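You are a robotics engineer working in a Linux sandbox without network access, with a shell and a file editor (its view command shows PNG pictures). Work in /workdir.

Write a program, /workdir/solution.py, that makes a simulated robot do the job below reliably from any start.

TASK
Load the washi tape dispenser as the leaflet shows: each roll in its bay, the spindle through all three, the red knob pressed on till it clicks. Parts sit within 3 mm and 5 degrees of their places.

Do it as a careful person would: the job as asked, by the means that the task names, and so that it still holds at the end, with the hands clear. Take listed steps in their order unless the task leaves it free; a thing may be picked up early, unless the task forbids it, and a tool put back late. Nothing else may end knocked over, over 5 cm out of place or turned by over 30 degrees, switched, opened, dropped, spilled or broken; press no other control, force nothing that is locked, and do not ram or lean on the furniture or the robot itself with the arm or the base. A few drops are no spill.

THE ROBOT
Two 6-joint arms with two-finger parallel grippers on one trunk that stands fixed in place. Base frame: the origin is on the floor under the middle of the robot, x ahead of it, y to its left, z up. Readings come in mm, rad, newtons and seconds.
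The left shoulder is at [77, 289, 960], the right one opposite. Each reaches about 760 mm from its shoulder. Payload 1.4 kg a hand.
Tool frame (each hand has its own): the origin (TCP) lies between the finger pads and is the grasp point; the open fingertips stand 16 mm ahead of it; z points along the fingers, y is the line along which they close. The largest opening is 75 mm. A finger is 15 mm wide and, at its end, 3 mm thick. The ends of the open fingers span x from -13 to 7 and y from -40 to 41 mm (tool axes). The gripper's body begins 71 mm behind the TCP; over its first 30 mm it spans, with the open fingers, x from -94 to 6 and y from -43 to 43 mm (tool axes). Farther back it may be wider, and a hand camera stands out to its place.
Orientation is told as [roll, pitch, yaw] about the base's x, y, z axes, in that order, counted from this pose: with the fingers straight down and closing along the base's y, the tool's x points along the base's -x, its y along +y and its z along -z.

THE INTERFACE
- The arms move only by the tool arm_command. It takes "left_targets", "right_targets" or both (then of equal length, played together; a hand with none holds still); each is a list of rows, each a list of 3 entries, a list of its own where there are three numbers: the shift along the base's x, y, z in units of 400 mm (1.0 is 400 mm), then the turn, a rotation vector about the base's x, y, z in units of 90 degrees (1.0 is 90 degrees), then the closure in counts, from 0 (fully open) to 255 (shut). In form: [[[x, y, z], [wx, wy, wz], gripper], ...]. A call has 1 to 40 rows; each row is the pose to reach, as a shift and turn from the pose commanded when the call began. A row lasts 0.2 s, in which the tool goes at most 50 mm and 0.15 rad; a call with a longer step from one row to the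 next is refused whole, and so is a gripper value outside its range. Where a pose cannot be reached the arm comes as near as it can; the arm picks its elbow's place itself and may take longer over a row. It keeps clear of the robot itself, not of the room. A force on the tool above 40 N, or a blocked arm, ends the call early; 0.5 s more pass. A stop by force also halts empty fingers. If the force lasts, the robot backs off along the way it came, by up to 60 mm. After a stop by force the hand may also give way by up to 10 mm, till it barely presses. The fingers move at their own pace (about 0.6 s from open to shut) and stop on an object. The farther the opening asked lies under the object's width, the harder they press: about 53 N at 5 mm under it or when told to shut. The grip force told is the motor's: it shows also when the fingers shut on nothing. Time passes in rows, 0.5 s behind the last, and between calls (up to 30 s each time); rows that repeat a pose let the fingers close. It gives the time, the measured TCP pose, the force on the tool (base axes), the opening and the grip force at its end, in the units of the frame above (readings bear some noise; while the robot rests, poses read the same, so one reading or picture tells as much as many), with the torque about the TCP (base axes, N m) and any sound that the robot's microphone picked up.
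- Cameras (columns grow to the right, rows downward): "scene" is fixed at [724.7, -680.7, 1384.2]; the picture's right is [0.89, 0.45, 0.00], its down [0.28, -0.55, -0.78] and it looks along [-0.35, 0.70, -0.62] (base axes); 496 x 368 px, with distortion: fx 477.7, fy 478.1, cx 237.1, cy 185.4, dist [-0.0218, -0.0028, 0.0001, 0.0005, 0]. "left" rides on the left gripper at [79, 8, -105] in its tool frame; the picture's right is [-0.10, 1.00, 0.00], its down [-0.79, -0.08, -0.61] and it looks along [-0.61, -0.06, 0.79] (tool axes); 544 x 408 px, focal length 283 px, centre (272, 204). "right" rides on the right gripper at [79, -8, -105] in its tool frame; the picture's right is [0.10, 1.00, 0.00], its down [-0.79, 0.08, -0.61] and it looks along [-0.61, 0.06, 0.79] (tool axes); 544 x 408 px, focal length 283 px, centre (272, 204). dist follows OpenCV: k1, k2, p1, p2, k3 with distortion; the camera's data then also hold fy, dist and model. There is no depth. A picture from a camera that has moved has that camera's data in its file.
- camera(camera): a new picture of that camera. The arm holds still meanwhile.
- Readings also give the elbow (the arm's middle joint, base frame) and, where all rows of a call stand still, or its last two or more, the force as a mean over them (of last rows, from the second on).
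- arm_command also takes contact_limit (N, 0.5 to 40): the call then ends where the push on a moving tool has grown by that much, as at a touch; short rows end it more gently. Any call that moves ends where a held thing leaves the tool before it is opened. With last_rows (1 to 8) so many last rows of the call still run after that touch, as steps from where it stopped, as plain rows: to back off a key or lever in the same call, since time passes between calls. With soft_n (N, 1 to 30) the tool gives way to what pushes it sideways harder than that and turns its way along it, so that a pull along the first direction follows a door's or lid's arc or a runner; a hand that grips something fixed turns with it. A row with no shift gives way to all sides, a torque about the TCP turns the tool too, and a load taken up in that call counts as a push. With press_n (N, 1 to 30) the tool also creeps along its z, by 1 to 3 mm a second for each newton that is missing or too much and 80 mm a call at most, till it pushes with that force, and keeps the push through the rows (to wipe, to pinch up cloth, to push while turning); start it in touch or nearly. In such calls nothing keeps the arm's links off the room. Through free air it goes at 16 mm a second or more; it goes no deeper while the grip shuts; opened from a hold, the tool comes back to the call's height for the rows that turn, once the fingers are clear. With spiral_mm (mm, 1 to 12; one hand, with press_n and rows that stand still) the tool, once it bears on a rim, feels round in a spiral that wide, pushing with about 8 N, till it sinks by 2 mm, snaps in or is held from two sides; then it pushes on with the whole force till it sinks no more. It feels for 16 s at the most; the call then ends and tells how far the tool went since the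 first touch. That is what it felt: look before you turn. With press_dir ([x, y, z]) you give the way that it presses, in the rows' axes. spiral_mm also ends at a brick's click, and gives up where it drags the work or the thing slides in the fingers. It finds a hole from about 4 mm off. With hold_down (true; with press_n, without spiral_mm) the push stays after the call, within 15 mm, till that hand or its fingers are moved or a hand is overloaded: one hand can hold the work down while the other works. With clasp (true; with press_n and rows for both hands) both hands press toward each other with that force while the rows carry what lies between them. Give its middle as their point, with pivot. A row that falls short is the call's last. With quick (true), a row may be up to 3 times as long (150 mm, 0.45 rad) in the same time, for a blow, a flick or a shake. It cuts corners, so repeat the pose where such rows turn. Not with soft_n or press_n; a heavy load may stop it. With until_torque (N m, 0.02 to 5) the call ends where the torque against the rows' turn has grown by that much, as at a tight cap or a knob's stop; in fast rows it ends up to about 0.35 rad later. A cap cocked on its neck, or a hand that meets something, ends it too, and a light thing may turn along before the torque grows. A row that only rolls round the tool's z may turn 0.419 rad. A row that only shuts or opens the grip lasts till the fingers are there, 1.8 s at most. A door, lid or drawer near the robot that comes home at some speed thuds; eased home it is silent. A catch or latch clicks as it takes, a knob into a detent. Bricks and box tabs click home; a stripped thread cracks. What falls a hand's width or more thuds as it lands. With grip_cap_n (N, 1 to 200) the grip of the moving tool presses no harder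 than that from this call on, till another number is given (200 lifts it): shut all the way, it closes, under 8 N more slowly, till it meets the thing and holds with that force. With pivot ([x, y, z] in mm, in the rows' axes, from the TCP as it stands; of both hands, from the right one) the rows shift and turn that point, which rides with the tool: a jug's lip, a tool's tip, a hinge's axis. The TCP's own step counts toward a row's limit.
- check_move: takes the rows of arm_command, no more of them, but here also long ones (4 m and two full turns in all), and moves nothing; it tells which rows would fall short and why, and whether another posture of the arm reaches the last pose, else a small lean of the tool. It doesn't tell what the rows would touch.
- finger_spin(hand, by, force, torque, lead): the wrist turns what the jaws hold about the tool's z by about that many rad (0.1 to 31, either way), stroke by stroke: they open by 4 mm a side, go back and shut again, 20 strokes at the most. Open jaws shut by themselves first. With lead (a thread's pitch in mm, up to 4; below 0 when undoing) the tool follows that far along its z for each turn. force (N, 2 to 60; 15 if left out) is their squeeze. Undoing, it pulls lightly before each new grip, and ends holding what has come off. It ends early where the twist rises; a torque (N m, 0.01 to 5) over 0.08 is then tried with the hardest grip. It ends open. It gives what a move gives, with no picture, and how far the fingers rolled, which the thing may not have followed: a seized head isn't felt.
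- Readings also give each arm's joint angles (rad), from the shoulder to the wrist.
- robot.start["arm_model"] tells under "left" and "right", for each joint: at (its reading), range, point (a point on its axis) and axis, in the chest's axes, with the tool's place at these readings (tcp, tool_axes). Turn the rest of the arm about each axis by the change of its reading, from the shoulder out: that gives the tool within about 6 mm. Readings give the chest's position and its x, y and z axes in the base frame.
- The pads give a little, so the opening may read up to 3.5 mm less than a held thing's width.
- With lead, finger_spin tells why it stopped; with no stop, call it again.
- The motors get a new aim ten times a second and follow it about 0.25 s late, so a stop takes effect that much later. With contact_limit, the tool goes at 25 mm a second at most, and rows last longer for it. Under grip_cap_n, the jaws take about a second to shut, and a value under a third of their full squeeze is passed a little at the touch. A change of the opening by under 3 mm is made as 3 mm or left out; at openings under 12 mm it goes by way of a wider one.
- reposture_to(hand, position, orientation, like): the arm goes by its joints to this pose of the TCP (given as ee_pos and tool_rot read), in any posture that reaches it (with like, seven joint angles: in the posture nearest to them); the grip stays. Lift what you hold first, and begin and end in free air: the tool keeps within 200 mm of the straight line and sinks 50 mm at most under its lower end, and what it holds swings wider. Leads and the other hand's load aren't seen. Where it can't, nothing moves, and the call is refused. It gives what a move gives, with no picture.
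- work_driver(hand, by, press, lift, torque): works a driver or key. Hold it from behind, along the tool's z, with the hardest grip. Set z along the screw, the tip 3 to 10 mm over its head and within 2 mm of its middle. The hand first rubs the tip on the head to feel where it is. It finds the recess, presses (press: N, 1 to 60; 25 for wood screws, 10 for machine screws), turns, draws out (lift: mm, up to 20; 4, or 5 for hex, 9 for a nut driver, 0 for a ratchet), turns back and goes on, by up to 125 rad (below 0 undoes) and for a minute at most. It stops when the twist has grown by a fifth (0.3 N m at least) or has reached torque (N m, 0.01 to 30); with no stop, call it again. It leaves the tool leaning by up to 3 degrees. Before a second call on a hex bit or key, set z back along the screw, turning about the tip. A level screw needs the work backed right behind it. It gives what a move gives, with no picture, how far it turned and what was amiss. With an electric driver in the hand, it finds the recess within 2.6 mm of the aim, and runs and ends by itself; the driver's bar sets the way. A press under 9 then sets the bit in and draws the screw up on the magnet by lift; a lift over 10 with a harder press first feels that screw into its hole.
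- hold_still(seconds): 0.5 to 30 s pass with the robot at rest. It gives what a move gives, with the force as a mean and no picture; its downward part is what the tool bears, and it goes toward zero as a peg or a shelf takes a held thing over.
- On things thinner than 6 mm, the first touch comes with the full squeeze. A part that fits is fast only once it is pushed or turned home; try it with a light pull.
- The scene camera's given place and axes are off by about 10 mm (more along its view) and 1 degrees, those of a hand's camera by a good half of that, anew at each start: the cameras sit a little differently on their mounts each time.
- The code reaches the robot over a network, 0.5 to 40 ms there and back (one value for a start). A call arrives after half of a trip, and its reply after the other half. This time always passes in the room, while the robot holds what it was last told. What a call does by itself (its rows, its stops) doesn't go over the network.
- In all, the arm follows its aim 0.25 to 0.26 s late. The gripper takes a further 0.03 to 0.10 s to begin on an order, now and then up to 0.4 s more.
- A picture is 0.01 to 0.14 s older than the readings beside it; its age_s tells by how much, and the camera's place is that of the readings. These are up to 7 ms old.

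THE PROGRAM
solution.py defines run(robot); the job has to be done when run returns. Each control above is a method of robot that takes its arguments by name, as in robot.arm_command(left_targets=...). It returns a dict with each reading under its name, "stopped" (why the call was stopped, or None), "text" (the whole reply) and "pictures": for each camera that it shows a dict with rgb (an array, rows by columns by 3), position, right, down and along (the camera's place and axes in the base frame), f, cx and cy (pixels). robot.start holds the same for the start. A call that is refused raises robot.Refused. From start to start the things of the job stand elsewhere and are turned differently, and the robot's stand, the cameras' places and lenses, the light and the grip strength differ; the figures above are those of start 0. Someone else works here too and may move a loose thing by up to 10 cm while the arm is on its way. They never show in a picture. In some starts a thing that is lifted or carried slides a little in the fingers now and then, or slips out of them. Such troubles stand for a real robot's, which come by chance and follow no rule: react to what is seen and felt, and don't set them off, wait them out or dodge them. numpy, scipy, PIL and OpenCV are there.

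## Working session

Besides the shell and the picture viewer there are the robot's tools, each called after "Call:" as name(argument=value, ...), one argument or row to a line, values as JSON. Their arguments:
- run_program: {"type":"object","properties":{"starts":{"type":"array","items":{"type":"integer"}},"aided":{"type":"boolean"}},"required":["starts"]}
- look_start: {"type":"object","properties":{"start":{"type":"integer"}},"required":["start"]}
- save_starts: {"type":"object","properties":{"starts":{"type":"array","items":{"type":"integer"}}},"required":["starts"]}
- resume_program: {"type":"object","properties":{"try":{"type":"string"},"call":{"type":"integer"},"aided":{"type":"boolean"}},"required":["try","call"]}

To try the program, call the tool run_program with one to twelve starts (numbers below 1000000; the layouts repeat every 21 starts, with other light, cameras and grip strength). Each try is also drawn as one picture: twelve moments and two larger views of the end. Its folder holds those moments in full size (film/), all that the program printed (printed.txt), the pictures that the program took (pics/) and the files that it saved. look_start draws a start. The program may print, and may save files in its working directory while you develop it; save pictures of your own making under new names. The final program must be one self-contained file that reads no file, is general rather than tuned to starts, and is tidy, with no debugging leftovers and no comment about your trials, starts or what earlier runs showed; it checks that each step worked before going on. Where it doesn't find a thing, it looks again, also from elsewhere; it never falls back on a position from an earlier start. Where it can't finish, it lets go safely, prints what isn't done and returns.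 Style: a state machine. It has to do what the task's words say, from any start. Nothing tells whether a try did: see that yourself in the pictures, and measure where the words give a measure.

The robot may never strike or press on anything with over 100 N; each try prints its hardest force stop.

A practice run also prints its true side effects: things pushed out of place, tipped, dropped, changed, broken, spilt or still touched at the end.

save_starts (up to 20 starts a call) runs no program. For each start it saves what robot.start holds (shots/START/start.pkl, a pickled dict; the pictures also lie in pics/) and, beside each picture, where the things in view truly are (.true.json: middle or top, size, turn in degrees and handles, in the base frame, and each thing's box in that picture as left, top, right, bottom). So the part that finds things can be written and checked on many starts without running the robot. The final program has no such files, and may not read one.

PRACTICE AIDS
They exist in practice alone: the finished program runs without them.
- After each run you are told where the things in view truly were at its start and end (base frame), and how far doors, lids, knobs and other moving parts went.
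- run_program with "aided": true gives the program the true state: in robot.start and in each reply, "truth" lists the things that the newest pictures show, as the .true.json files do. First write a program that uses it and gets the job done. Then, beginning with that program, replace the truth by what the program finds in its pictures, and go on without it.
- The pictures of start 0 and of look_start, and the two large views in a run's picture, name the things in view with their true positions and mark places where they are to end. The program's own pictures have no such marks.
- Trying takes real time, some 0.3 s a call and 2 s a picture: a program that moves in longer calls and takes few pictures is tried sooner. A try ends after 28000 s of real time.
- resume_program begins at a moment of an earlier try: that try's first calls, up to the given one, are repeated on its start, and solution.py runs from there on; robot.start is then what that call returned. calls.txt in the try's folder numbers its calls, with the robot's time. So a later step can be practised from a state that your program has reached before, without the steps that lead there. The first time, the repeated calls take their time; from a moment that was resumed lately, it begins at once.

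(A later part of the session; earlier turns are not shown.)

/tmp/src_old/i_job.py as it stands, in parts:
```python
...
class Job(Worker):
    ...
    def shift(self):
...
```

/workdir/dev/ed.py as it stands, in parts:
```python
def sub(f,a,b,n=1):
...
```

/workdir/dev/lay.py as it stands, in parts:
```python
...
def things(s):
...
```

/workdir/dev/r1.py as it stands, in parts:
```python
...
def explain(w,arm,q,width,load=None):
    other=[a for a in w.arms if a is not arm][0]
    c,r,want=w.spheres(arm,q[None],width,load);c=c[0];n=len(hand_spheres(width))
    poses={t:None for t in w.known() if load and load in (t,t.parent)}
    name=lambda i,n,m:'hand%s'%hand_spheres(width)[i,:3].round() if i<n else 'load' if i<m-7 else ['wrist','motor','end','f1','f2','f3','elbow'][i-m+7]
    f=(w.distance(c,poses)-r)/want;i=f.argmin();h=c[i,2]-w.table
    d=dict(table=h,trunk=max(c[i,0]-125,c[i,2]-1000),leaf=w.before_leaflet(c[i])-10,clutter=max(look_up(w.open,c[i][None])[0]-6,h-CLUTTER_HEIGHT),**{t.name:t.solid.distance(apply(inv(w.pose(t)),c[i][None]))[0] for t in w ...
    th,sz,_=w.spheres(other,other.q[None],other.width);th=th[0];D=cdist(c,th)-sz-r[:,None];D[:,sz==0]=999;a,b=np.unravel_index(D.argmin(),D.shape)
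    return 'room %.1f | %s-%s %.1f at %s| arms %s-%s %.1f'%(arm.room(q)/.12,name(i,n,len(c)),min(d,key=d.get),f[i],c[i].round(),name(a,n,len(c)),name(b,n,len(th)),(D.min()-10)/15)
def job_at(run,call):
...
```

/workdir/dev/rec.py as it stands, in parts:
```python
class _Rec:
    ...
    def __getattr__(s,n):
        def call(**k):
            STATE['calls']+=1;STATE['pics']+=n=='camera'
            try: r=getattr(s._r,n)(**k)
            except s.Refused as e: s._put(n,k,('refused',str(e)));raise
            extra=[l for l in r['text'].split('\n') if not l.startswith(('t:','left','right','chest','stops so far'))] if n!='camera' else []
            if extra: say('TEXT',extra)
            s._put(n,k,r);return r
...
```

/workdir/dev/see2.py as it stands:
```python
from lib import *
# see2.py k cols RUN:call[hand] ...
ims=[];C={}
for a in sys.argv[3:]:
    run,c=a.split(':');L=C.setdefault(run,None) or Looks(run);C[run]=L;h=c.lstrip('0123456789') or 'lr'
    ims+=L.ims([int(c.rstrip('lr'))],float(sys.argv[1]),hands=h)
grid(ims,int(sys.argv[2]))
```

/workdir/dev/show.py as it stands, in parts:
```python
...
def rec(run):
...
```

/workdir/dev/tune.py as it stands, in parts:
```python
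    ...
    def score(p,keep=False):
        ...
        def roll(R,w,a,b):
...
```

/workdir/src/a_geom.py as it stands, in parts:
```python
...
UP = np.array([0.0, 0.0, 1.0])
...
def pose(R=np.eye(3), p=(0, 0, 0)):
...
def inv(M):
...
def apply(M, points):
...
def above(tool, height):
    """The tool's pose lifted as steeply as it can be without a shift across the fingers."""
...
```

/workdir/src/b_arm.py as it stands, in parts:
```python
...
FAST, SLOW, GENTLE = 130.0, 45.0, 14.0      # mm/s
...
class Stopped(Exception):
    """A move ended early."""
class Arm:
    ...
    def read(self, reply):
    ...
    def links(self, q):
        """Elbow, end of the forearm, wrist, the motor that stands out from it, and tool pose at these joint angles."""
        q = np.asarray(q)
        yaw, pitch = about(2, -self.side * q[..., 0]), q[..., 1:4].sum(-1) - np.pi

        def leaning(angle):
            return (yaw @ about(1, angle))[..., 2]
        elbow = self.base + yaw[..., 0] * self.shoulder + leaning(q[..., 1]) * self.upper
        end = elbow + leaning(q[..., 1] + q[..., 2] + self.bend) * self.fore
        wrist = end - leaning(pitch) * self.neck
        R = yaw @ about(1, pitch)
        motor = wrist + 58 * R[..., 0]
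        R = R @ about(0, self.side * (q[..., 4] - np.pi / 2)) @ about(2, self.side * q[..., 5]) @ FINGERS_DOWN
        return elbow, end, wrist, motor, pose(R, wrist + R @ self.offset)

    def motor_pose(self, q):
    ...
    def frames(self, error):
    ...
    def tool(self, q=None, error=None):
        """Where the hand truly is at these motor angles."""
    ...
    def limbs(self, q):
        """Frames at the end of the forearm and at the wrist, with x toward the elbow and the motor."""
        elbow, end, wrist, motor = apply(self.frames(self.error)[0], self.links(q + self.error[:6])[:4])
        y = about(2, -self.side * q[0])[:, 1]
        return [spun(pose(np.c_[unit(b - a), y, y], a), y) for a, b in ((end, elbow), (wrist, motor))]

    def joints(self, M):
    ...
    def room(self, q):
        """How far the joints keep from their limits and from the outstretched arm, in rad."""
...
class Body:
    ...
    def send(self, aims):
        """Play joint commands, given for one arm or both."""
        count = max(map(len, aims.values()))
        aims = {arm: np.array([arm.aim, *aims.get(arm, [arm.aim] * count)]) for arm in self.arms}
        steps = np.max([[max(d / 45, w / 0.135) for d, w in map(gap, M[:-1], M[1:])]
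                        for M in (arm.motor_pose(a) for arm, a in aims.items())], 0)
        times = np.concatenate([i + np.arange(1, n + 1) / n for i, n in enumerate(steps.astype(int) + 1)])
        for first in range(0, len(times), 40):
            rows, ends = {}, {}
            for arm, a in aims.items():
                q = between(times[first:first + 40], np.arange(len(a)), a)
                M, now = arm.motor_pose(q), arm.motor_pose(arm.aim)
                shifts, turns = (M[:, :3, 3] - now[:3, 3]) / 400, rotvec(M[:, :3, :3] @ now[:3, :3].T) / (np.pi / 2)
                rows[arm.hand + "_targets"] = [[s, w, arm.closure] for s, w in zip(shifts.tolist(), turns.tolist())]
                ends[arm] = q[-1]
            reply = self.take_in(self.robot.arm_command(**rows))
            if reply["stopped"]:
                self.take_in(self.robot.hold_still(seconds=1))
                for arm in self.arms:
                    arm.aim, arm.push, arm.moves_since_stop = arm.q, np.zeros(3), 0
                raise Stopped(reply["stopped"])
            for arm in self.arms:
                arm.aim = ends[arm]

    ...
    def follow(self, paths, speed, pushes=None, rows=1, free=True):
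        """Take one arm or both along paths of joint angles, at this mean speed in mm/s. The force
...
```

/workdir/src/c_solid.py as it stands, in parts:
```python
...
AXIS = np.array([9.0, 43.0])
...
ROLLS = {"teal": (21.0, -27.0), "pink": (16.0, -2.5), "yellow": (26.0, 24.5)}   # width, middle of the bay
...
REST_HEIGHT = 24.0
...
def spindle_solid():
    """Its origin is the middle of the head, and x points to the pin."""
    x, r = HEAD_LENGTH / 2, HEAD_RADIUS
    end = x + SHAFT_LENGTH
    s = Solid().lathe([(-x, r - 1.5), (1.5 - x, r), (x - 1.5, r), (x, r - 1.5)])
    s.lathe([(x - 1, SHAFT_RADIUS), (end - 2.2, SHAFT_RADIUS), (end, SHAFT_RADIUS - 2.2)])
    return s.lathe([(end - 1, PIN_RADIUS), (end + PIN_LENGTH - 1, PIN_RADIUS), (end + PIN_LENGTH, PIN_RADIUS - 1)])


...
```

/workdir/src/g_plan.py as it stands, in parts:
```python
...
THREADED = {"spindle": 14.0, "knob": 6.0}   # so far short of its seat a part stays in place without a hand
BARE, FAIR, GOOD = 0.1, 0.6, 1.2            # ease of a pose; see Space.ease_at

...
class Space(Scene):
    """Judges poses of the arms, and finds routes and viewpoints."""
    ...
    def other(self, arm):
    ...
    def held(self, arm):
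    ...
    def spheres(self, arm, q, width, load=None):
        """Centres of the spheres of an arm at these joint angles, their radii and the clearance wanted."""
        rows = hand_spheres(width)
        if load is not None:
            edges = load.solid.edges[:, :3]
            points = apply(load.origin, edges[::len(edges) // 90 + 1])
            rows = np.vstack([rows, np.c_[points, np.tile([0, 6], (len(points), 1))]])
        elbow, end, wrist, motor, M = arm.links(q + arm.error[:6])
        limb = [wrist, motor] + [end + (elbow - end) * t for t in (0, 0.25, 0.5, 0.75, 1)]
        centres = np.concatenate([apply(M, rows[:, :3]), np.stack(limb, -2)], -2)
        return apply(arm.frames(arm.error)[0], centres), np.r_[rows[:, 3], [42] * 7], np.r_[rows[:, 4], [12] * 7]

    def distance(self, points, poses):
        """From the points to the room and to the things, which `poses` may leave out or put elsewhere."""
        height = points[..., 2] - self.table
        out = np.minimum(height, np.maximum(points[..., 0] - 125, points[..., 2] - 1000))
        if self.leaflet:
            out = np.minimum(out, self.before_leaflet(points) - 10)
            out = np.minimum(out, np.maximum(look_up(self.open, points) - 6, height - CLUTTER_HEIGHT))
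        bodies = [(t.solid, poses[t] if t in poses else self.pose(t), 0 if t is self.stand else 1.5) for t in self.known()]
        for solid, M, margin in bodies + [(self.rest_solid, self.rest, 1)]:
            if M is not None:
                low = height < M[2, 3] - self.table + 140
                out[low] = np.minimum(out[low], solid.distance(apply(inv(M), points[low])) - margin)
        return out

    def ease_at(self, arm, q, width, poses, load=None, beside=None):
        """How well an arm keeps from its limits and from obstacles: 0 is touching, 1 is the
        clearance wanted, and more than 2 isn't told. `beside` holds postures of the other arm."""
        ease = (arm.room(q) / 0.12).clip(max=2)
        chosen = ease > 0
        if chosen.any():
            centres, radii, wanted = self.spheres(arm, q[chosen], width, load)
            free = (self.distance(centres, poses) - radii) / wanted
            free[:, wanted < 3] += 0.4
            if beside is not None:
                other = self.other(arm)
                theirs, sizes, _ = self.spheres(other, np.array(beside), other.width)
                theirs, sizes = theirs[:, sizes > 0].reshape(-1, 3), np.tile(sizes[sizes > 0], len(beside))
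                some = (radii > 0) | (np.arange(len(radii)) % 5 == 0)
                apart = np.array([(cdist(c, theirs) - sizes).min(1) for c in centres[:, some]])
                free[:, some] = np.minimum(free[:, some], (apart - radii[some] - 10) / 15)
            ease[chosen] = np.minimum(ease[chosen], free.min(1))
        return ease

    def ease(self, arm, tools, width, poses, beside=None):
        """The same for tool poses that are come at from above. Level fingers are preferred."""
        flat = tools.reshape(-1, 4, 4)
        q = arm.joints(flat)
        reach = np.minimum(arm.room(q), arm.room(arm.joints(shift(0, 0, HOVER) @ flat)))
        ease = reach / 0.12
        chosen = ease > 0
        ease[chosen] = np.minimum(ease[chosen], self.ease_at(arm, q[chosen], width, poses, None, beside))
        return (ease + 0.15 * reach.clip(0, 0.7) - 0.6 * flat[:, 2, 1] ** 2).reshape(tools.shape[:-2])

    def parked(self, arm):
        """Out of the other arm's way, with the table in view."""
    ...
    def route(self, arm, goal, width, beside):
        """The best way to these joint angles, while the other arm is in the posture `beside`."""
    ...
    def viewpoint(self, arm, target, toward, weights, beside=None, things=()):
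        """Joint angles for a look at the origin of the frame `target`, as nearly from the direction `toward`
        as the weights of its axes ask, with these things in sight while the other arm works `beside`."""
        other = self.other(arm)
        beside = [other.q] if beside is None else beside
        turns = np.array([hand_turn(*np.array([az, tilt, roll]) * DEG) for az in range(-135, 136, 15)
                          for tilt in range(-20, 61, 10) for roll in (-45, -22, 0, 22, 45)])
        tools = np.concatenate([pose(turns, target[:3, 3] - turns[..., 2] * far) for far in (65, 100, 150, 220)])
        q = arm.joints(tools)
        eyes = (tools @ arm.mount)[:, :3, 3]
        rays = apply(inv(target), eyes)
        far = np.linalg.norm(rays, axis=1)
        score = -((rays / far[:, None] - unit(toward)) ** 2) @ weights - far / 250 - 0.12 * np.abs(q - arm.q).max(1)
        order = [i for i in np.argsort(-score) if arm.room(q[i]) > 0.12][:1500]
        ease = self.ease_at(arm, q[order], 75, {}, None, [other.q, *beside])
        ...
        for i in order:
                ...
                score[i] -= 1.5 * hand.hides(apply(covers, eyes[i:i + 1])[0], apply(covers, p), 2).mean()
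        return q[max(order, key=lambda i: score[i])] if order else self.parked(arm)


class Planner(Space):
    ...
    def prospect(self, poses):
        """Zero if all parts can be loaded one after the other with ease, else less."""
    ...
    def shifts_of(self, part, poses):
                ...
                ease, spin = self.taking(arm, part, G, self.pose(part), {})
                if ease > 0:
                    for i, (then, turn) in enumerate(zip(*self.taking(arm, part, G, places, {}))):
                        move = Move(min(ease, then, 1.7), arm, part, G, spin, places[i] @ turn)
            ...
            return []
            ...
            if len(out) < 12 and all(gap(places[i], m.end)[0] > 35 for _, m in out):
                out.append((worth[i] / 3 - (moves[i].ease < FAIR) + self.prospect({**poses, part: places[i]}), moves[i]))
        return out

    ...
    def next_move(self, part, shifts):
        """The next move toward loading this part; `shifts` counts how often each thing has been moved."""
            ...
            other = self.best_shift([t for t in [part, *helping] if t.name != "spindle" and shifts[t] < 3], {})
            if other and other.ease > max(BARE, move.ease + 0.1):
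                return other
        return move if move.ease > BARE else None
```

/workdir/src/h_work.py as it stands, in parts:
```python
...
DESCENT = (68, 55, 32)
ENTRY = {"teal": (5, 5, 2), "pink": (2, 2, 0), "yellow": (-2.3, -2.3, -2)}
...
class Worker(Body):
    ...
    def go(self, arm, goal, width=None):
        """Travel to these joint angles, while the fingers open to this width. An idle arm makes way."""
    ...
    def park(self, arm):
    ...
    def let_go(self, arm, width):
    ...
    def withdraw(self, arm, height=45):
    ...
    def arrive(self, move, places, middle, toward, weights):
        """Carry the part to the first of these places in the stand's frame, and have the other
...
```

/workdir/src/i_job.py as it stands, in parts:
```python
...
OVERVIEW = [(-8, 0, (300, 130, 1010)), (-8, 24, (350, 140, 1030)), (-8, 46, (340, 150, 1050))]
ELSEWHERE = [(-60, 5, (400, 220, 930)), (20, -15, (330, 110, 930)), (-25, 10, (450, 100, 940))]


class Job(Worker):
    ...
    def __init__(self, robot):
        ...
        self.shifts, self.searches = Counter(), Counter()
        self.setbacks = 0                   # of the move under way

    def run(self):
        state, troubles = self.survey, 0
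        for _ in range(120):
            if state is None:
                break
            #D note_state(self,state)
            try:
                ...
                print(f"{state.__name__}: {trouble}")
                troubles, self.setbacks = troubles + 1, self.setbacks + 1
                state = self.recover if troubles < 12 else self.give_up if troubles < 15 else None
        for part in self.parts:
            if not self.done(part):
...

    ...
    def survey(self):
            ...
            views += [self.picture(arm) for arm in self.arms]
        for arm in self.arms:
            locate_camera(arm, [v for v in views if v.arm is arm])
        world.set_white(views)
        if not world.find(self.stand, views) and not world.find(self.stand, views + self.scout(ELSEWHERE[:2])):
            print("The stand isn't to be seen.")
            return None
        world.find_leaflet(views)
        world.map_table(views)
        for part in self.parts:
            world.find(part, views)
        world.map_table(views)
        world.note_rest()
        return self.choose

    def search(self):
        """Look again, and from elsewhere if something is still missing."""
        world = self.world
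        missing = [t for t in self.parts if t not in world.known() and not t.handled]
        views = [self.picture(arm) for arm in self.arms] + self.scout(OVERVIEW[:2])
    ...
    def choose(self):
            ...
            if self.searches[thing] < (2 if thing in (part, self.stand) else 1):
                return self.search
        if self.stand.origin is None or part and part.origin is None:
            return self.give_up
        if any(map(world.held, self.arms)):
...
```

```bash
cd /workdir && awk '$1>=169 && $1<=215' runs/022_start32/log.txt | grep -vE "CHECKPOINT" | grep -E "spindle|STATE|TROUBLE|world|TEXT" | cut -c1-180 | head -60; cd dev; export OMP_NUM_THREADS=1 OPENBLAS_NUM_THREADS=1; python see2.py 1 3 022_start32:125r 022_start32:136r 022_start32:145r 022_start32:168r 022_start32:168l 022_start32:170r
```

```text
171     pic 83 r spindle 0.66 
175     pic 84 r spindle 0.65 
179 clasp spindle 12.6 [ 0.1 -0.7  0.1  0.2 -0.  -0. ]
179 TROUBLE the spindle isn't held well
179 == STATE recover
181 == STATE search
187 judge spindle [2.2 2. ]
187 judge spindle [-1.5]
187 judge spindle [-1.]
187 judge spindle [-2.6]
187 judge spindle [-2.6 -2.4]
187 judge spindle [-2.5 -2.6]
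187 judge spindle [-2.8 -2.6]
187 judge spindle [-0.8 -2.9 -2.9]
187 judge spindle [-1.  -2.8 -2.9]
187 judge spindle [-1.2 -2.8 -2.9]
187     loosen spindle left [  8.8  -3.6 -13.5  -0.2  -1.7   7.5]
187     loosen spindle left [ 0.9 -1.6 -1.7 -0.  -0.9 -4.9]
187     loosen spindle left [ 2.3  0.6 -1.4 -0.3 -0.   6.6]
187     loosen spindle left [ 14.4  -2.1 -16.6  -0.2  -1.5   6.3]
187     loosen spindle right [ 2.6 -2.6 -9.1  0.1 -6.7 -5.4]
187     loosen spindle right [ 9.3 -5.   8.   0.  -1.5  0.9]
187 find spindle 0.66 [ 495. -148.  762.] [-0.5  0.9  0. ]; 0.51 [ 501. -151.  752.] [-0.4  0.9 -0.1]; 0.64 [ 503. -156.  762.] [-0.5  0.8  0. ]; 0.55 [439. -49. 762.] [ 0.5 -0.9  
187 == STATE choose
187 world sta(520,-20,737|-40) tea(505,3,780|-40) pin(525,-12,780|-39) yel(544,-29,780|-39) spi(496,-149,757|121) kno(325,124,747|-10) table 738.0
187 == STATE fetch spindle right 1.5 load
191     pic 90 r spindle 0.78 
191     pic 90 l spindle 0.56 
193     pic 91 r spindle 0.86 
195     pic 92 r spindle 0.78 
197 clasp spindle 26.4 [-0.3 -0.3 -0.   0.   0.1  0.1]
199     pic 93 r spindle 0.78 
199 == STATE thread_spindle
203     pic 95 r spindle 0.68 
203     pic 95 l spindle 0.62 
208     pic 97 l spindle 0.64 
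208     pic 97 r spindle 0.69 
208 bring spindle [180.5   9.   43. ] off [ 1.4 -0.   0.5] 0.0 in hand [ 0.2  0.1  0.1 -0.   0.9 -0.1]
214     pic 99 l spindle 0.71 
214     pic 99 r spindle 0.69 
214 bring spindle [175.5   9.   43. ] off [-1.  -0.2 -0.6] 0.2 in hand [ 0.2  0.1  0.1 -0.   0.9 -0.1]Traceback (most recent call last):
  File "/workdir/dev/see2.py", line 6, in <module>
    ims+=L.ims([int(c.rstrip('lr'))],float(sys.argv[1]),hands=h)
         ~~~~~^^^^^^^^^^^^^^^^^^^^^^^^^^^^^^^^^^^^^^^^^^^^^^^^^^
  File "/workdir/dev/lib.py", line 110, in ims
    for v in s.load(c,when):
             ~~~~~~^^^^^^^^
  File "/workdir/dev/lib.py", line 106, in load
    l=s.by[l] if isinstance(l,int) else l;s.set(l[when]);n=len(l['hands']);return [s.view(i) for i in range(l['pic']-n,l['pic'])]
      ~~~~^^^
KeyError: 170
```

View /workdir/v/a.png

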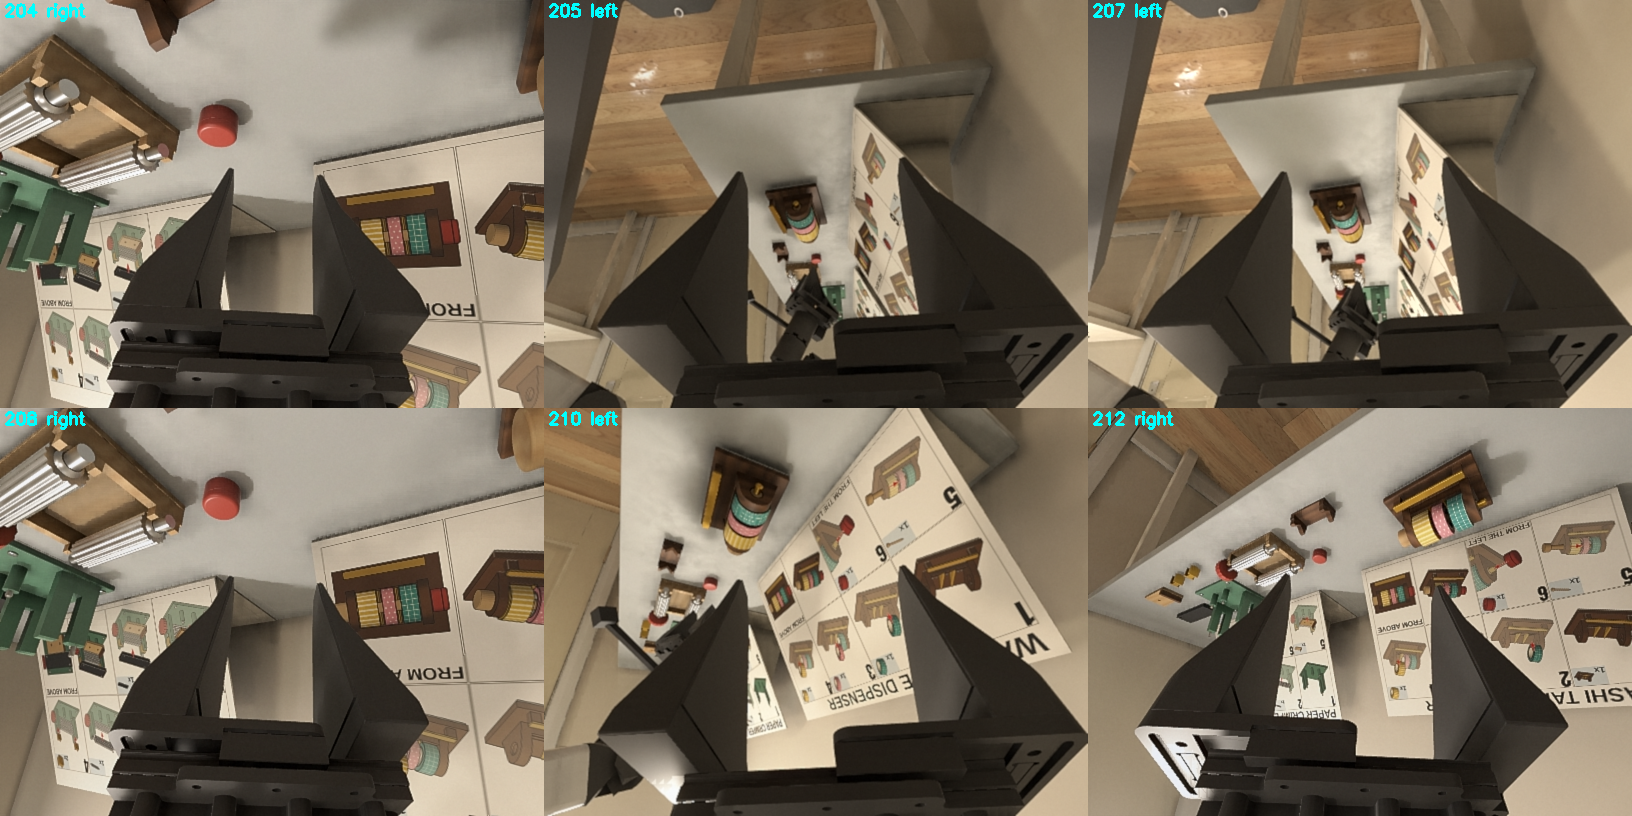

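```bash
cd /workdir/dev; export OMP_NUM_THREADS=1 OPENBLAS_NUM_THREADS=1; python see2.py 1 3 022_start32:125r 022_start32:136r 022_start32:145r 022_start32:168r 022_start32:171r 022_start32:191r && grep -E "^ *(141|187) find spindle" ../runs/022_start32/log.txt
```

```text
141 find spindle 0.36 [ 503. -149.  752.] [-0.4  0.9 -0.1]; 0.36 [ 497. -153.  762.] [-0.5  0.9  0. ]; 0.57 [442. -47. 762.] [ 0.5 -0.9  0. ]; 0.50 [448. -45. 752.] [ 0.5 -0.9 -0.1];
187 find spindle 0.66 [ 495. -148.  762.] [-0.5  0.9  0. ]; 0.51 [ 501. -151.  752.] [-0.4  0.9 -0.1]; 0.64 [ 503. -156.  762.] [-0.5  0.8  0. ]; 0.55 [439. -49. 762.] [ 0.5 -0.9  0. ]; 0.54 [446. -47. 752.] [ 0.5 -0.9 -0.1];
```

View /workdir/v/a.png

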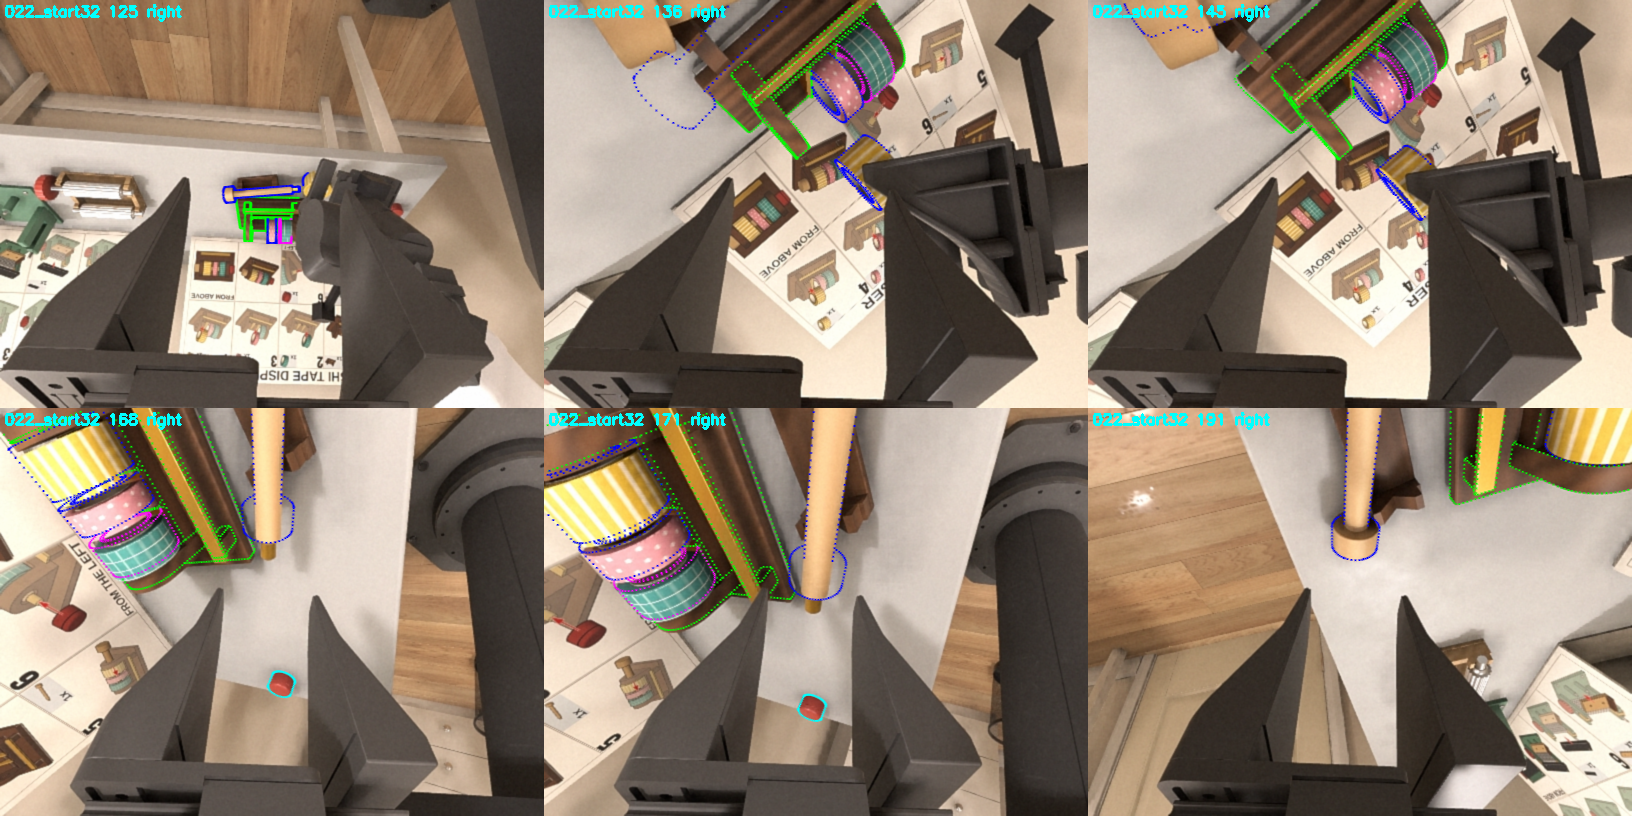

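```bash
cd /workdir/dev; export OMP_NUM_THREADS=1 OPENBLAS_NUM_THREADS=1; python see2.py 1 3 022_start32:125l 022_start32:127l 022_start32:129l 022_start32:132l 022_start32:136l 022_start32:145l
```

```text
(no output)
```

View /workdir/v/a.png

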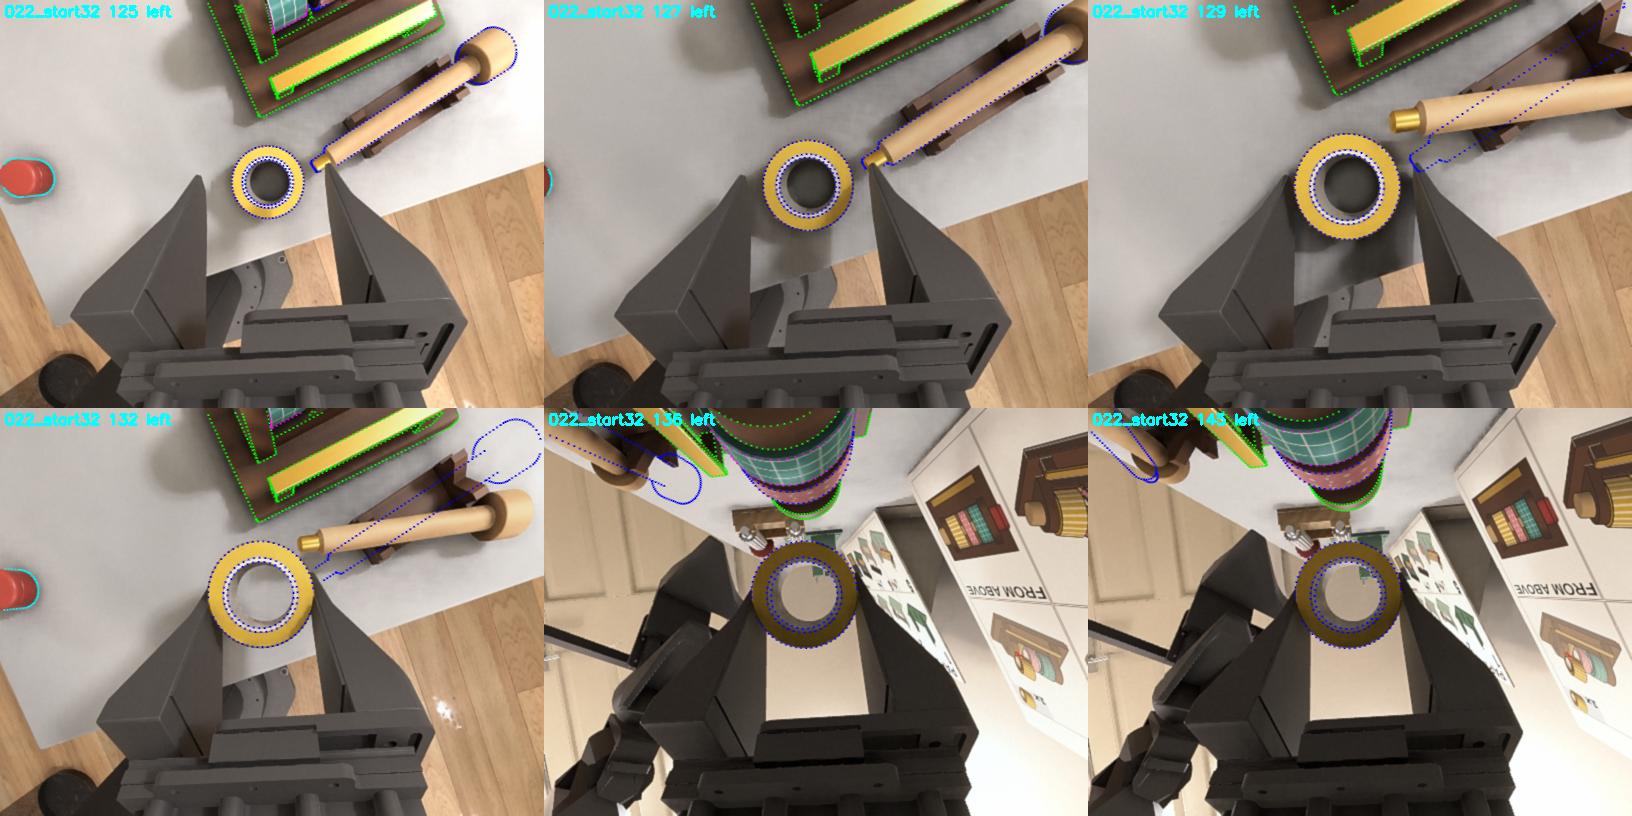

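```bash
cd /workdir/dev && export OMP_NUM_THREADS=1 OPENBLAS_NUM_THREADS=1 && cat ed.py && python - <<'E'
from ed import sub
sub('b_arm.py','''        """Elbow, end of the forearm, wrist, the motor that stands out from it, and tool pose at these joint angles."""''',
'''        """Elbow, both ends of the forearm, wrist, the motor that stands out from it, and the tool's pose."""''')
sub('b_arm.py','''        wrist = end - leaning(pitch) * self.neck
        R = yaw''','''        heel = end - leaning(q[..., 1] + q[..., 2]) * self.fore * np.cos(self.bend)
        wrist = end - leaning(pitch) * self.neck
        R = yaw''')
sub('b_arm.py','return elbow, end, wrist, motor, pose(R','return elbow, heel, end, wrist, motor, pose(R')
sub('b_arm.py','''with x toward the elbow and the motor."""
        elbow, end, wrist, motor = apply(self.frames(self.error)[0], self.links(q + self.error[:6])[:4])''','''with x along it and toward the motor."""
        heel, end, wrist, motor = apply(self.frames(self.error)[0], self.links(q + self.error[:6])[1:5])''')
sub('b_arm.py','((end, elbow), (wrist, motor))','((end, heel), (wrist, motor))')
sub('b_arm.py','''            if reply["stopped"]:
''','''            stop = reply["stopped"] or next((row for row in reply["text"].splitlines() if "out of reach" in row), None)
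            if stop:
''')
sub('b_arm.py','raise Stopped(reply["stopped"])','raise Stopped(stop)')
sub('g_plan.py','''        elbow, end, wrist, motor, M = arm.links(q + arm.error[:6])
        limb = [wrist, motor] + [end + (elbow - end) * t for t in (0, 0.25, 0.5, 0.75, 1)]''','''        elbow, heel, end, wrist, motor, M = arm.links(q + arm.error[:6])
        limb = [wrist, motor, elbow] + [end + (heel - end) * t for t in (0, 0.25, 0.5, 0.75, 1)]''')
sub('g_plan.py','[42] * 7], np.r_[rows[:, 4], [12] * 7]','[42] * 8], np.r_[rows[:, 4], [12] * 8]')
sub('g_plan.py','''                theirs, sizes, _ = self.spheres(other, np.array(beside), other.width)
                theirs, sizes = theirs[:, sizes > 0].reshape(-1, 3), np.tile(sizes[sizes > 0], len(beside))
                some = (radii > 0) | (np.arange(len(radii)) % 5 == 0)
''','''                theirs, sizes, _ = self.spheres(other, np.array(beside), other.width, self.held(other))
                some, others = ((r > 0) | (np.arange(len(r)) % 5 == 0) for r in (radii, sizes))
                theirs, sizes = theirs[:, others].reshape(-1, 3), np.tile(sizes[others], len(beside))
''')
sub('g_plan.py','''                out[low] = np.minimum(out[low], solid.distance(apply(inv(M), points[low])) - margin)''',
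'''                raised = np.maximum(points[low], [-np.inf, -np.inf, min(M[2, 3], self.table + REST_HEIGHT)])
                out[low] = np.minimum(out[low], solid.distance(apply(inv(M), raised)) - margin)''')
sub('g_plan.py','''        """From the points to the room and to the things, which `poses` may leave out or put elsewhere."""''',
'''        """From the points to the room and to the things, which `poses` may leave out or put elsewhere.
        There is no room under a thing, since hands come from above."""''')
sub('g_plan.py','BARE, FAIR, GOOD = 0.1, 0.6, 1.2            # ease of a pose; see Space.ease_at','TIGHT, BARE, FAIR, GOOD = -0.6, 0.1, 0.6, 1.2       # ease of a pose; see Space.ease_at')
sub('g_plan.py','''        ease = (arm.room(q) / 0.12).clip(max=2)
        chosen = ease > 0''','''        ease = (arm.room(q) / 0.12).clip(max=2)
        chosen = ease > TIGHT''')
sub('g_plan.py','''        ease = reach / 0.12
        chosen = ease > 0''','''        ease = reach / 0.12
        chosen = ease > TIGHT''')
sub('g_plan.py','''                if ease > 0:
                    for i,''','''                if ease > TIGHT:
                    for i,''')
sub('g_plan.py','''                out.append((worth[i] / 3 - (moves[i].ease < FAIR) + self.prospect({**poses, part: places[i]}), moves[i]))''',
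'''                risk = np.less(moves[i].ease, (BARE, FAIR)).sum()
                out.append((worth[i] / 3 - risk + self.prospect({**poses, part: places[i]}), moves[i]))''')
sub('g_plan.py','''            if other and other.ease > max(BARE, move.ease + 0.1):
                return other
        return move if move.ease > BARE else None''','''            if other and other.ease > move.ease + 0.1:
                move = other
        return move if move.ease > TIGHT else None''')
sub('g_plan.py','''        return q[max(order, key=lambda i: score[i])] if order else self.parked(arm)
''','''        barred = []
        for i in sorted(order, key=lambda i: -score[i]):
            if len(barred) < 5 and all(np.abs(q[i] - other).max() > 0.4 for other in barred):
                if self.route(arm, q[i], 75, beside[0]).ease > min(GOOD, self.ease_now(arm) - 0.1):
                    return q[i]
                barred.append(q[i])
        return arm.q
''')
sub('g_plan.py','''    def ease(self, arm, tools''','''    def ease_now(self, arm):
        return self.ease_at(arm, arm.q[None], arm.width, {}, None, [self.other(arm).q])[0]

    def ease(self, arm, tools''')
sub('g_plan.py','''all(np.abs(q[i] - other).max() > 0.4 for other in barred):
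                if self.route(arm, q[i], 75, beside[0]).ease''','''all(np.abs(q[i] - p).max() > 0.4 for p in barred):
                if self.route(arm, q[i], 75, other.q).ease''')
sub('c_solid.py','(x - 1.5, r), (x, r - 1.5)])\n    s.lathe','(x - 1.5, r), (x, r - 1.5)], 2)\n    s.lathe')
E
sed -i "s/if not l.startswith(('t:','left','right','chest','stops so far'))/if not l.startswith(('t:','left_','right_','chest','stops so far'))/" rec.py
sed -i "s/'load' if i<m-7 else \['wrist','motor','end','f1','f2','f3','elbow'\]\[i-m+7\]/'load' if i<m-8 else ['wrist','motor','elbow','end','f1','f2','f3','heel'][i-m+8]/" r1.py
python - <<'E'
from lib import *
print(rec('022_start58')[5][2]['text'])
print([r for n,k,r in rec('022_start58') if n=='arm_command'][3]['text'])
E
cat r2.py v5.py p4.py
```

```text
def sub(f,a,b,n=1):
    s=open('/workdir/src/'+f).read();assert s.count(a)>=1,(f,a);assert n==0 or s.count(a)==n,(f,a,s.count(a));open('/workdir/src/'+f,'w').write(s.replace(a,b))
taken
t: 35.8
left_ee_pos: [339.8, 149.7, 1050.8]
left_tool_rot: [-0.003, -0.803, -0.14]
left_wrist_force: [0.0, 0.6, 0.1]
left_wrist_torque: [-0.03, -0.01, -0.03]
left_gripper_width: 74.9
left_finger_force: 0.1
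left_joint angles: [0.621, -0.319, 0.0, 1.963, 0.754, 1.908, 0.349]
left_elbow: [9.0, 337.2, 1211.0]
right_ee_pos: [290.3, -299.3, 1001.6]
right_tool_rot: [0.011, -0.279, 0.736]
right_wrist_force: [1.2, 0.9, -0.1]
right_wrist_torque: [-0.02, 0.03, -0.01]
right_gripper_width: 74.9
right_finger_force: 0.1
right_joint angles: [-0.014, -0.216, 0.0, 1.915, 1.243, 1.374, -0.731]
right_elbow: [22.9, -299.0, 1218.1]
left joints allow a turn about the tool's z of: [2.443, -1.745]
right joints allow a turn about the tool's z of: [2.967, -1.222]
chest position: [0.1, -0.1, 960.0]
chest axes: [[1.0, 0.0, 0.0], [0.0, 1.0, 0.0], [0.0, 0.0, 1.0]]
from r1 import *
class Fake:
    pass
def trial(run,c,steps):
    j=job_at(run,c);j.other=j.world.other;j.alarms=Counter()
    def follow(paths,speed):
        for a,p in paths.items(): a.q=p[-1];a.reading=a.motor_pose(a.q)
    j.follow=follow;j.set_fingers=lambda *a:None;print(run,c);t=time.time()
    try: steps(j)
    except Changed as e: print('CHANGED',e)
    print('%.1fs'%(time.time()-t))
exec(open('/workdir/src/h_work.py').read().replace('#D ',''));exec(open('/workdir/src/i_job.py').read())
import r1;r1.Job=Job;r1.Changed=Changed
trial('021_start27',265,lambda j:(j.park(j.right),j.park(j.left)))
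trial('021_start27',9,lambda j:j.park(j.left))
trial('021_start29',70,lambda j:j.go(j.right,j.right.joints(j.holding(j.move,shift(0,0,40)@j.move.end))))
trial('021_start29',58,lambda j:(j.go(j.right,j.world.aside(j.right)),print(j.right.tool())))
trial('021_start31',194,lambda j:(j.park(j.right),j.park(j.left)))
trial('020_start22',351,lambda j:(j.park(j.left),j.park(j.right)))
from lib import *
k=int(sys.argv[1]);keep={}
for run in SURV[k::2]:
    arms,V,tr=load_survey(run);t0=time.process_time()
    for a in arms.values(): locate_camera(a,[v for v in V if v.arm is a])
    E=Planner(arms.values());E.set_white(V);s=''
    for n in ['stand','teal','pink','yellow','spindle','knob']:
        t=E.things[n];ok=E.find(t,V)
        r='ok' if ok else 'LOST'
        if n=='stand': E.find_leaflet(V);E.map_table(V)
        s+='' if ok else ' LOST '+n
    E.map_table(V);e={n:untwist(inv(tr[n])@E.pose(t)) for n,t in E.things.items() if t.origin is not None}
    L=tr.get('leaflet');ls=''
    if L is not None: foot=apply(L,[[-210,-82,-140],[210,-82,-140]]);ls=E.before_leaflet(foot)
    print(run,s,'err',np.array([np.linalg.norm(x[:3]) for x in e.values()]),np.array([e['stand'][5],e.get('spindle',[0]*6)[5]])/DEG,ls,round(time.process_time()-t0,1))
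    for v in V: v.cache={}
    keep[run]=(E,V,tr)
pickle.dump(keep,open(f'v5_{k}.pkl','wb'))
# simulated planning on all layouts
from lib import *
W=worlds();STATE['out']=open(os.devnull,'w')
def f(M): return '(%d,%d,%d)'%(M[0,3],M[1,3],heading(M)/DEG)
ks=eval(sys.argv[1])
for k in ks:
    E=W[k];T=E.things;t0=time.time();s=f'{k}: {f(E.pose(E.stand))}';sh=Counter()
    for t in T.values(): t.handled=False
    for step in range(16):
        part=next((p for p in list(T.values())[1:] if not E.loaded(p)),None)
        if part is None: break
        m=E.next_move(part,sh)
        if m is None: s+=' STUCK '+part.name;break
        if m.loads:
            s+=f' {m.thing.name[:3]}:{m.arm.hand[0]}{m.ease:.1f}';E.put(m.thing,E.pose(E.stand)@m.end,(1,1,1),(0,0,0),E.stand)
            if m.thing.name=='knob':
                l,r=E.arms;S=E.pose(E.stand);ql=l.joints(S@m.end@m.grip);b=E.regrip(T['spindle'],[ql]);qr=r.joints(S@b.end@b.grip);s+=' back %.1f'%b.ease
                for a,q,G,sg in((l,ql,m.grip,1),(r,qr,b.grip,-1)):
                    a.q=q;a.reading=a.motor_pose(q);a.push_point=inv(G)[:3,3];s+=" room %.2f"%a.room(q+a.strain(q,25*sg*S[:3,0],a.push_point))
        else:
            s+=f' [{m.thing.name} {m.arm.hand[0]}{m.ease:.1f} {f(m.end)}]';E.lay(m.thing,m.end,1,.1);sh[m.thing]+=1
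    print(s,'%.0fs'%(time.time()-t0),flush=True)
```

```bash
cd /workdir/dev && export OMP_NUM_THREADS=1 OPENBLAS_NUM_THREADS=1 && python - <<'E'
from ed import sub
sub('i_job.py','''        self.setbacks = 0                   # of the move under way
''','''        self.choices = self.troubles = 0
        self.setbacks = 0                   # troubles of the move under way
''')
sub('i_job.py','''        state, troubles = self.survey, 0
        for _ in range(120):
            if state is None:
                break
''','''        state = self.survey
        while state:
''')
sub('i_job.py','''                troubles, self.setbacks = troubles + 1, self.setbacks + 1
                state = self.recover if troubles < 12 else self.give_up if troubles < 15 else None
''','''                self.troubles, self.setbacks = self.troubles + 1, self.setbacks + 1
                state = None if state == self.release else self.recover if self.troubles < PATIENCE + 2 else self.release
''')
sub('i_job.py','''(-25, 10, (450, 100, 940))]
''','''(-25, 10, (450, 100, 940))]
PATIENCE = 14                               # troubles before the job is given up
''')
sub('i_job.py','''        if self.stand.origin is None or part and part.origin is None:
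''','''        self.choices += 1
        if self.stand.origin is None or part and part.origin is None or self.choices > 3 * PATIENCE:
''')
sub('i_job.py','''        return self.search

    def give_up(self):''','''        return self.search if self.troubles < PATIENCE else self.give_up

    def give_up(self):''')
sub('i_job.py','''        for arm in self.arms:
            self.park(arm)


def run(robot):''','''        for arm in self.arms:
            self.park(arm)

    def release(self):
        """Where nothing else works, lower what a hand holds till it meets something, and let go."""
        world = self.world
        for arm in filter(world.held, self.arms):
            load = world.held(arm)
            path = arm.joints(pose(p=np.outer(np.arange(0, -300, -3), UP)) @ arm.tool())
            touch = np.argmax(world.ease_at(arm, path, arm.width, {load: None}, load) < 0)
            with suppress(Stopped):
                self.follow({arm: path[:touch + 1]}, SLOW, free=False)
            self.let_go(arm, arm.width)
            load.origin = None
            self.withdraw(arm, 80)


def run(robot):''')
E
(python v5.py 0 > /tmp/v50.txt 2>&1 &); python v5.py 1 > /tmp/v51.txt 2>&1; sleep 20; cat /tmp/v50.txt /tmp/v51.txt
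```

```text
007_start0  err [4.5 4.4 4.2 5.3 5.7 5.1] [-0.1  0.3] [4.4 4.4] 12.5
007_start2  err [2.5 4.2 2.6 3.4 2.3 2.4] [ 0.2 -0.5] [11.3  4.4] 13.4
007_start4  err [2.6 2.8 3.1 2.3 2.2 3.5] [-0.4 -0. ] [9.2 2.3] 12.6
007_start6  err [5.1 5.2 5.3 4.3 4.1 4.4] [-0.5  0. ] [9. 9.] 13.5
007_start8  err [2.6 3.8 1.8 3.6 1.8 3.8] [-0.2  0.2] [12.2 -1.6] 12.9
007_start10  err [5.  5.5 5.4 5.2 5.  6.4] [0.5 0.3]  13.6
008_start33  err [4.8 4.8 4.8 5.3 5.9 5.7] [-0.4 -0.2] [5.2 5.2] 13.5
008_start35  err [5.4 6.  6.4 6.1 5.4 5.4] [0.1 0.4] [1.2 8.1] 13.1
008_start37  err [1.3 2.9 3.6 4.8 2.8 1.6] [-0.3  0. ] [5.9 5.9] 11.8
008_start39  err [3.9 5.2 4.7 5.1 5.2 5.9] [-0.   0.2] [6.6 6.6] 11.7
008_start41  err [3.5 4.8 6.8 4.1 4.2 3.5] [0.4 0.4] [3.4 3.4] 13.6
007_start1  err [3.7 4.7 3.9 4.3 4.2 4.1] [-0.5  0.5] [1.5 1.5] 14.7
007_start3  err [6.5 4.6 5.6 4.9 5.2 5.1] [-0.3  0.1] [11.1 11.1] 14.7
007_start5  err [2.4 2.1 2.  1.9 2.8 2.4] [-0.5 -0.1] [8.5 8.5] 13.5
007_start7  err [11.4 11.1 11.2 10.8 10.6 10.4] [-0.1 -0.6] [16.5  9.7] 12.6
007_start9  err [5.5 7.3 7.  7.4 5.3 7.2] [-0.3  0.2] [10.2  3.3] 14.4
007_start11  err [7.  6.7 6.7 7.6 7.9 6.3] [-0.1  0.1] [9.5 2.6] 11.9
008_start34  err [3.8 4.4 5.3 4.  2.3 4.7] [-0.1 -0.3] [13.5  6.6] 11.5
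008_start36  err [9.8 9.4 8.9 9.1 9.7 8.6] [ 0.3 -0.4] [17.9 11.1] 11.1
008_start38  err [5.2 7.  4.  3.9 5.5 3.7] [-0.5 -1. ] [ 8.5 -5.3] 13.5
008_start40  err [6.3 6.4 6.7 6.5 8.2 6.2] [-0.1  0.3] [15.2  8.4] 13.4
```

```bash
cd /workdir/dev && export OMP_NUM_THREADS=1 OPENBLAS_NUM_THREADS=1 && (python p4.py 'range(0,21,2)' > /tmp/p0.txt 2>&1 &); python p4.py 'range(1,21,2)' > /tmp/p1.txt 2>&1; sleep 15; cat /tmp/p0.txt /tmp/p1.txt; cat > t5.py <<'E'
from r1 import *
exec(open('/workdir/src/h_work.py').read().replace('#D ',''));exec(open('/workdir/src/i_job.py').read())
job=job_at('022_start58',212);w=job.world;k=w.things['knob']
m=w.next_move(k,Counter());print(m and (m.ease,m.arm.hand,m.end[:3,3]))
j=job_at('022_start27',58);w=j.world;move=j.move;roll=move.thing;j.other=w.other
def follow(paths,speed):
    for a,p in paths.items(): a.q=p[-1];a.reading=a.motor_pose(a.q);print(a.hand,a.tool()[:3,3],a.q)
j.follow=follow;j.set_fingers=lambda *a:None;j.watch=lambda *a:None
high, over, near = (shift(x, 0, z) @ move.end for x, z in zip(ENTRY[roll.name], DESCENT));t=time.time()
j.arrive(move, [high, move.end], (ROLLS[roll.name][1], AXIS[0], 55), (0.2 * move.end[0, 0], -0.5, 1), (8, 0.3, 0.3))
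print(time.time()-t,(inv(w.pose(w.stand))@j.left.tool()@j.left.mount)[:3,3])
E
python t5.py
```

```text
0: (543,-86,-52) tea:r0.9 pin:l0.8 yel:l1.5 spi:r1.7 [knob l1.7 (420,-100,0)] kno:l2.1 back 1.9 room 0.58 room 0.49 13s
2: (509,125,-50) tea:l2.1 pin:l1.5 yel:l1.5 spi:r1.8 [knob r1.0 (500,20,0)] kno:l2.1 back 1.9 room 0.46 room 0.39 9s
4: (558,-26,-58) [stand r1.7 (520,-20,-40)] tea:l2.2 pin:l1.5 yel:l1.5 spi:r1.6 kno:l2.1 back 1.8 room 0.37 room 0.37 8s
6: (573,-170,-19) [stand r1.7 (540,-180,-59)] tea:r0.9 pin:l0.9 yel:r0.8 spi:r1.9 kno:l2.2 back 2.0 room 0.80 room 0.47 7s
8: (508,47,-55) [stand l1.7 (460,60,-59)] tea:r0.9 pin:r1.1 yel:r2.0 spi:r2.1 kno:l2.2 back 2.1 room 0.44 room 0.46 8s
10: (580,-94,-2) [stand r1.4 (600,-20,-80)] tea:l2.2 pin:l0.9 yel:l0.8 spi:r1.8 kno:l2.2 back 2.0 room 0.20 room 0.37 6s
12: (551,-63,-41) [stand r1.7 (540,-80,-50)] tea:r1.5 pin:l1.5 yel:l1.4 spi:r1.7 [knob r0.8 (460,-100,0)] kno:l2.0 back 1.9 room 0.61 room 0.44 17s
14: (540,64,-170) [yellow r1.7 (460,140,0)] [stand l1.7 (540,60,-70)] tea:l1.3 pin:l1.5 yel:l1.5 spi:r1.4 kno:l2.1 back 2.0 room 0.23 room 0.46 11s
16: (507,16,-53) [stand l1.7 (500,0,-40)] tea:l2.1 pin:l1.5 yel:l1.5 spi:r1.8 [knob r1.7 (480,-80,0)] kno:l2.1 back 1.9 room 0.31 room 0.45 18s
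18: (552,-11,-44) [stand r1.7 (480,80,-50)] tea:l2.2 pin:l1.5 yel:l1.5 spi:r1.9 kno:l2.2 back 1.9 room 0.39 room 0.52 8s
20: (552,0,-42) [stand r1.7 (540,0,-50)] tea:l0.8 pin:l1.5 yel:l1.5 spi:r1.7 [knob r1.7 (480,-100,0)] kno:l2.0 back 1.9 room 0.48 room 0.45 18s
1: (507,-32,-38) [stand r1.7 (500,-60,-40)] tea:l2.2 pin:l1.5 yel:l1.5 spi:r1.8 [knob r1.7 (420,-100,0)] kno:l2.2 back 1.9 room 0.38 room 0.46 20s
3: (590,20,-61) [stand l1.7 (560,40,-59)] tea:l1.1 pin:l1.5 yel:l1.5 spi:r1.6 kno:l2.1 back 1.9 room 0.44 room 0.42 8s
5: (562,-11,139) [stand r1.7 (520,-20,-149)] [stand l1.7 (520,-20,-50)] tea:l1.0 pin:l1.5 yel:l1.5 spi:r1.7 kno:l2.0 back 1.9 room 0.48 room 0.47 18s
7: (596,91,145) [teal l1.7 (400,200,0)] [stand r1.7 (560,120,165)] [stand l1.7 (540,180,-50)] tea:l2.1 pin:l0.7 yel:l1.5 spi:r1.4 kno:l2.1 back 1.7 room 0.32 room 0.30 19s
9: (544,-22,-91) tea:r2.1 pin:l1.5 yel:r1.9 spi:r0.8 kno:l1.7 back 1.9 room 0.15 room 0.26 7s
11: (579,-43,-34) [yellow r1.7 (560,-180,0)] [stand r1.7 (520,-20,-40)] tea:l2.2 pin:l1.5 yel:r0.8 spi:r1.6 kno:l2.2 back 1.8 room 0.36 room 0.37 17s
13: (547,71,40) [stand l1.7 (480,80,-40)] tea:l0.7 pin:l1.5 yel:l1.5 spi:r1.7 kno:l2.2 back 1.9 room 0.26 room 0.48 8s
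15: (540,62,134) [stand l1.2 (480,100,0)] [stand r1.7 (480,100,-50)] tea:l0.7 pin:l1.5 yel:l1.5 spi:r1.9 kno:l2.2 back 1.9 room 0.51 room 0.57 17s
17: (564,-46,-87) [stand r1.7 (560,-40,-90)] tea:r0.7 pin:l1.5 yel:r2.1 spi:r2.2 kno:l2.0 back 2.0 room 0.19 room 0.33 8s
19: (572,45,-49) [stand l1.7 (540,20,-50)] tea:l1.0 pin:l1.5 yel:l1.5 spi:r1.7 kno:l1.8 back 1.8 room 0.53 room 0.42 8s
None
left [365.9 -51.5 891. ] [ 0.9  0.3  2.3 -0.5  1.8  1.1]
2.6905367374420166 [-276.2 -199.4  150.2]
```

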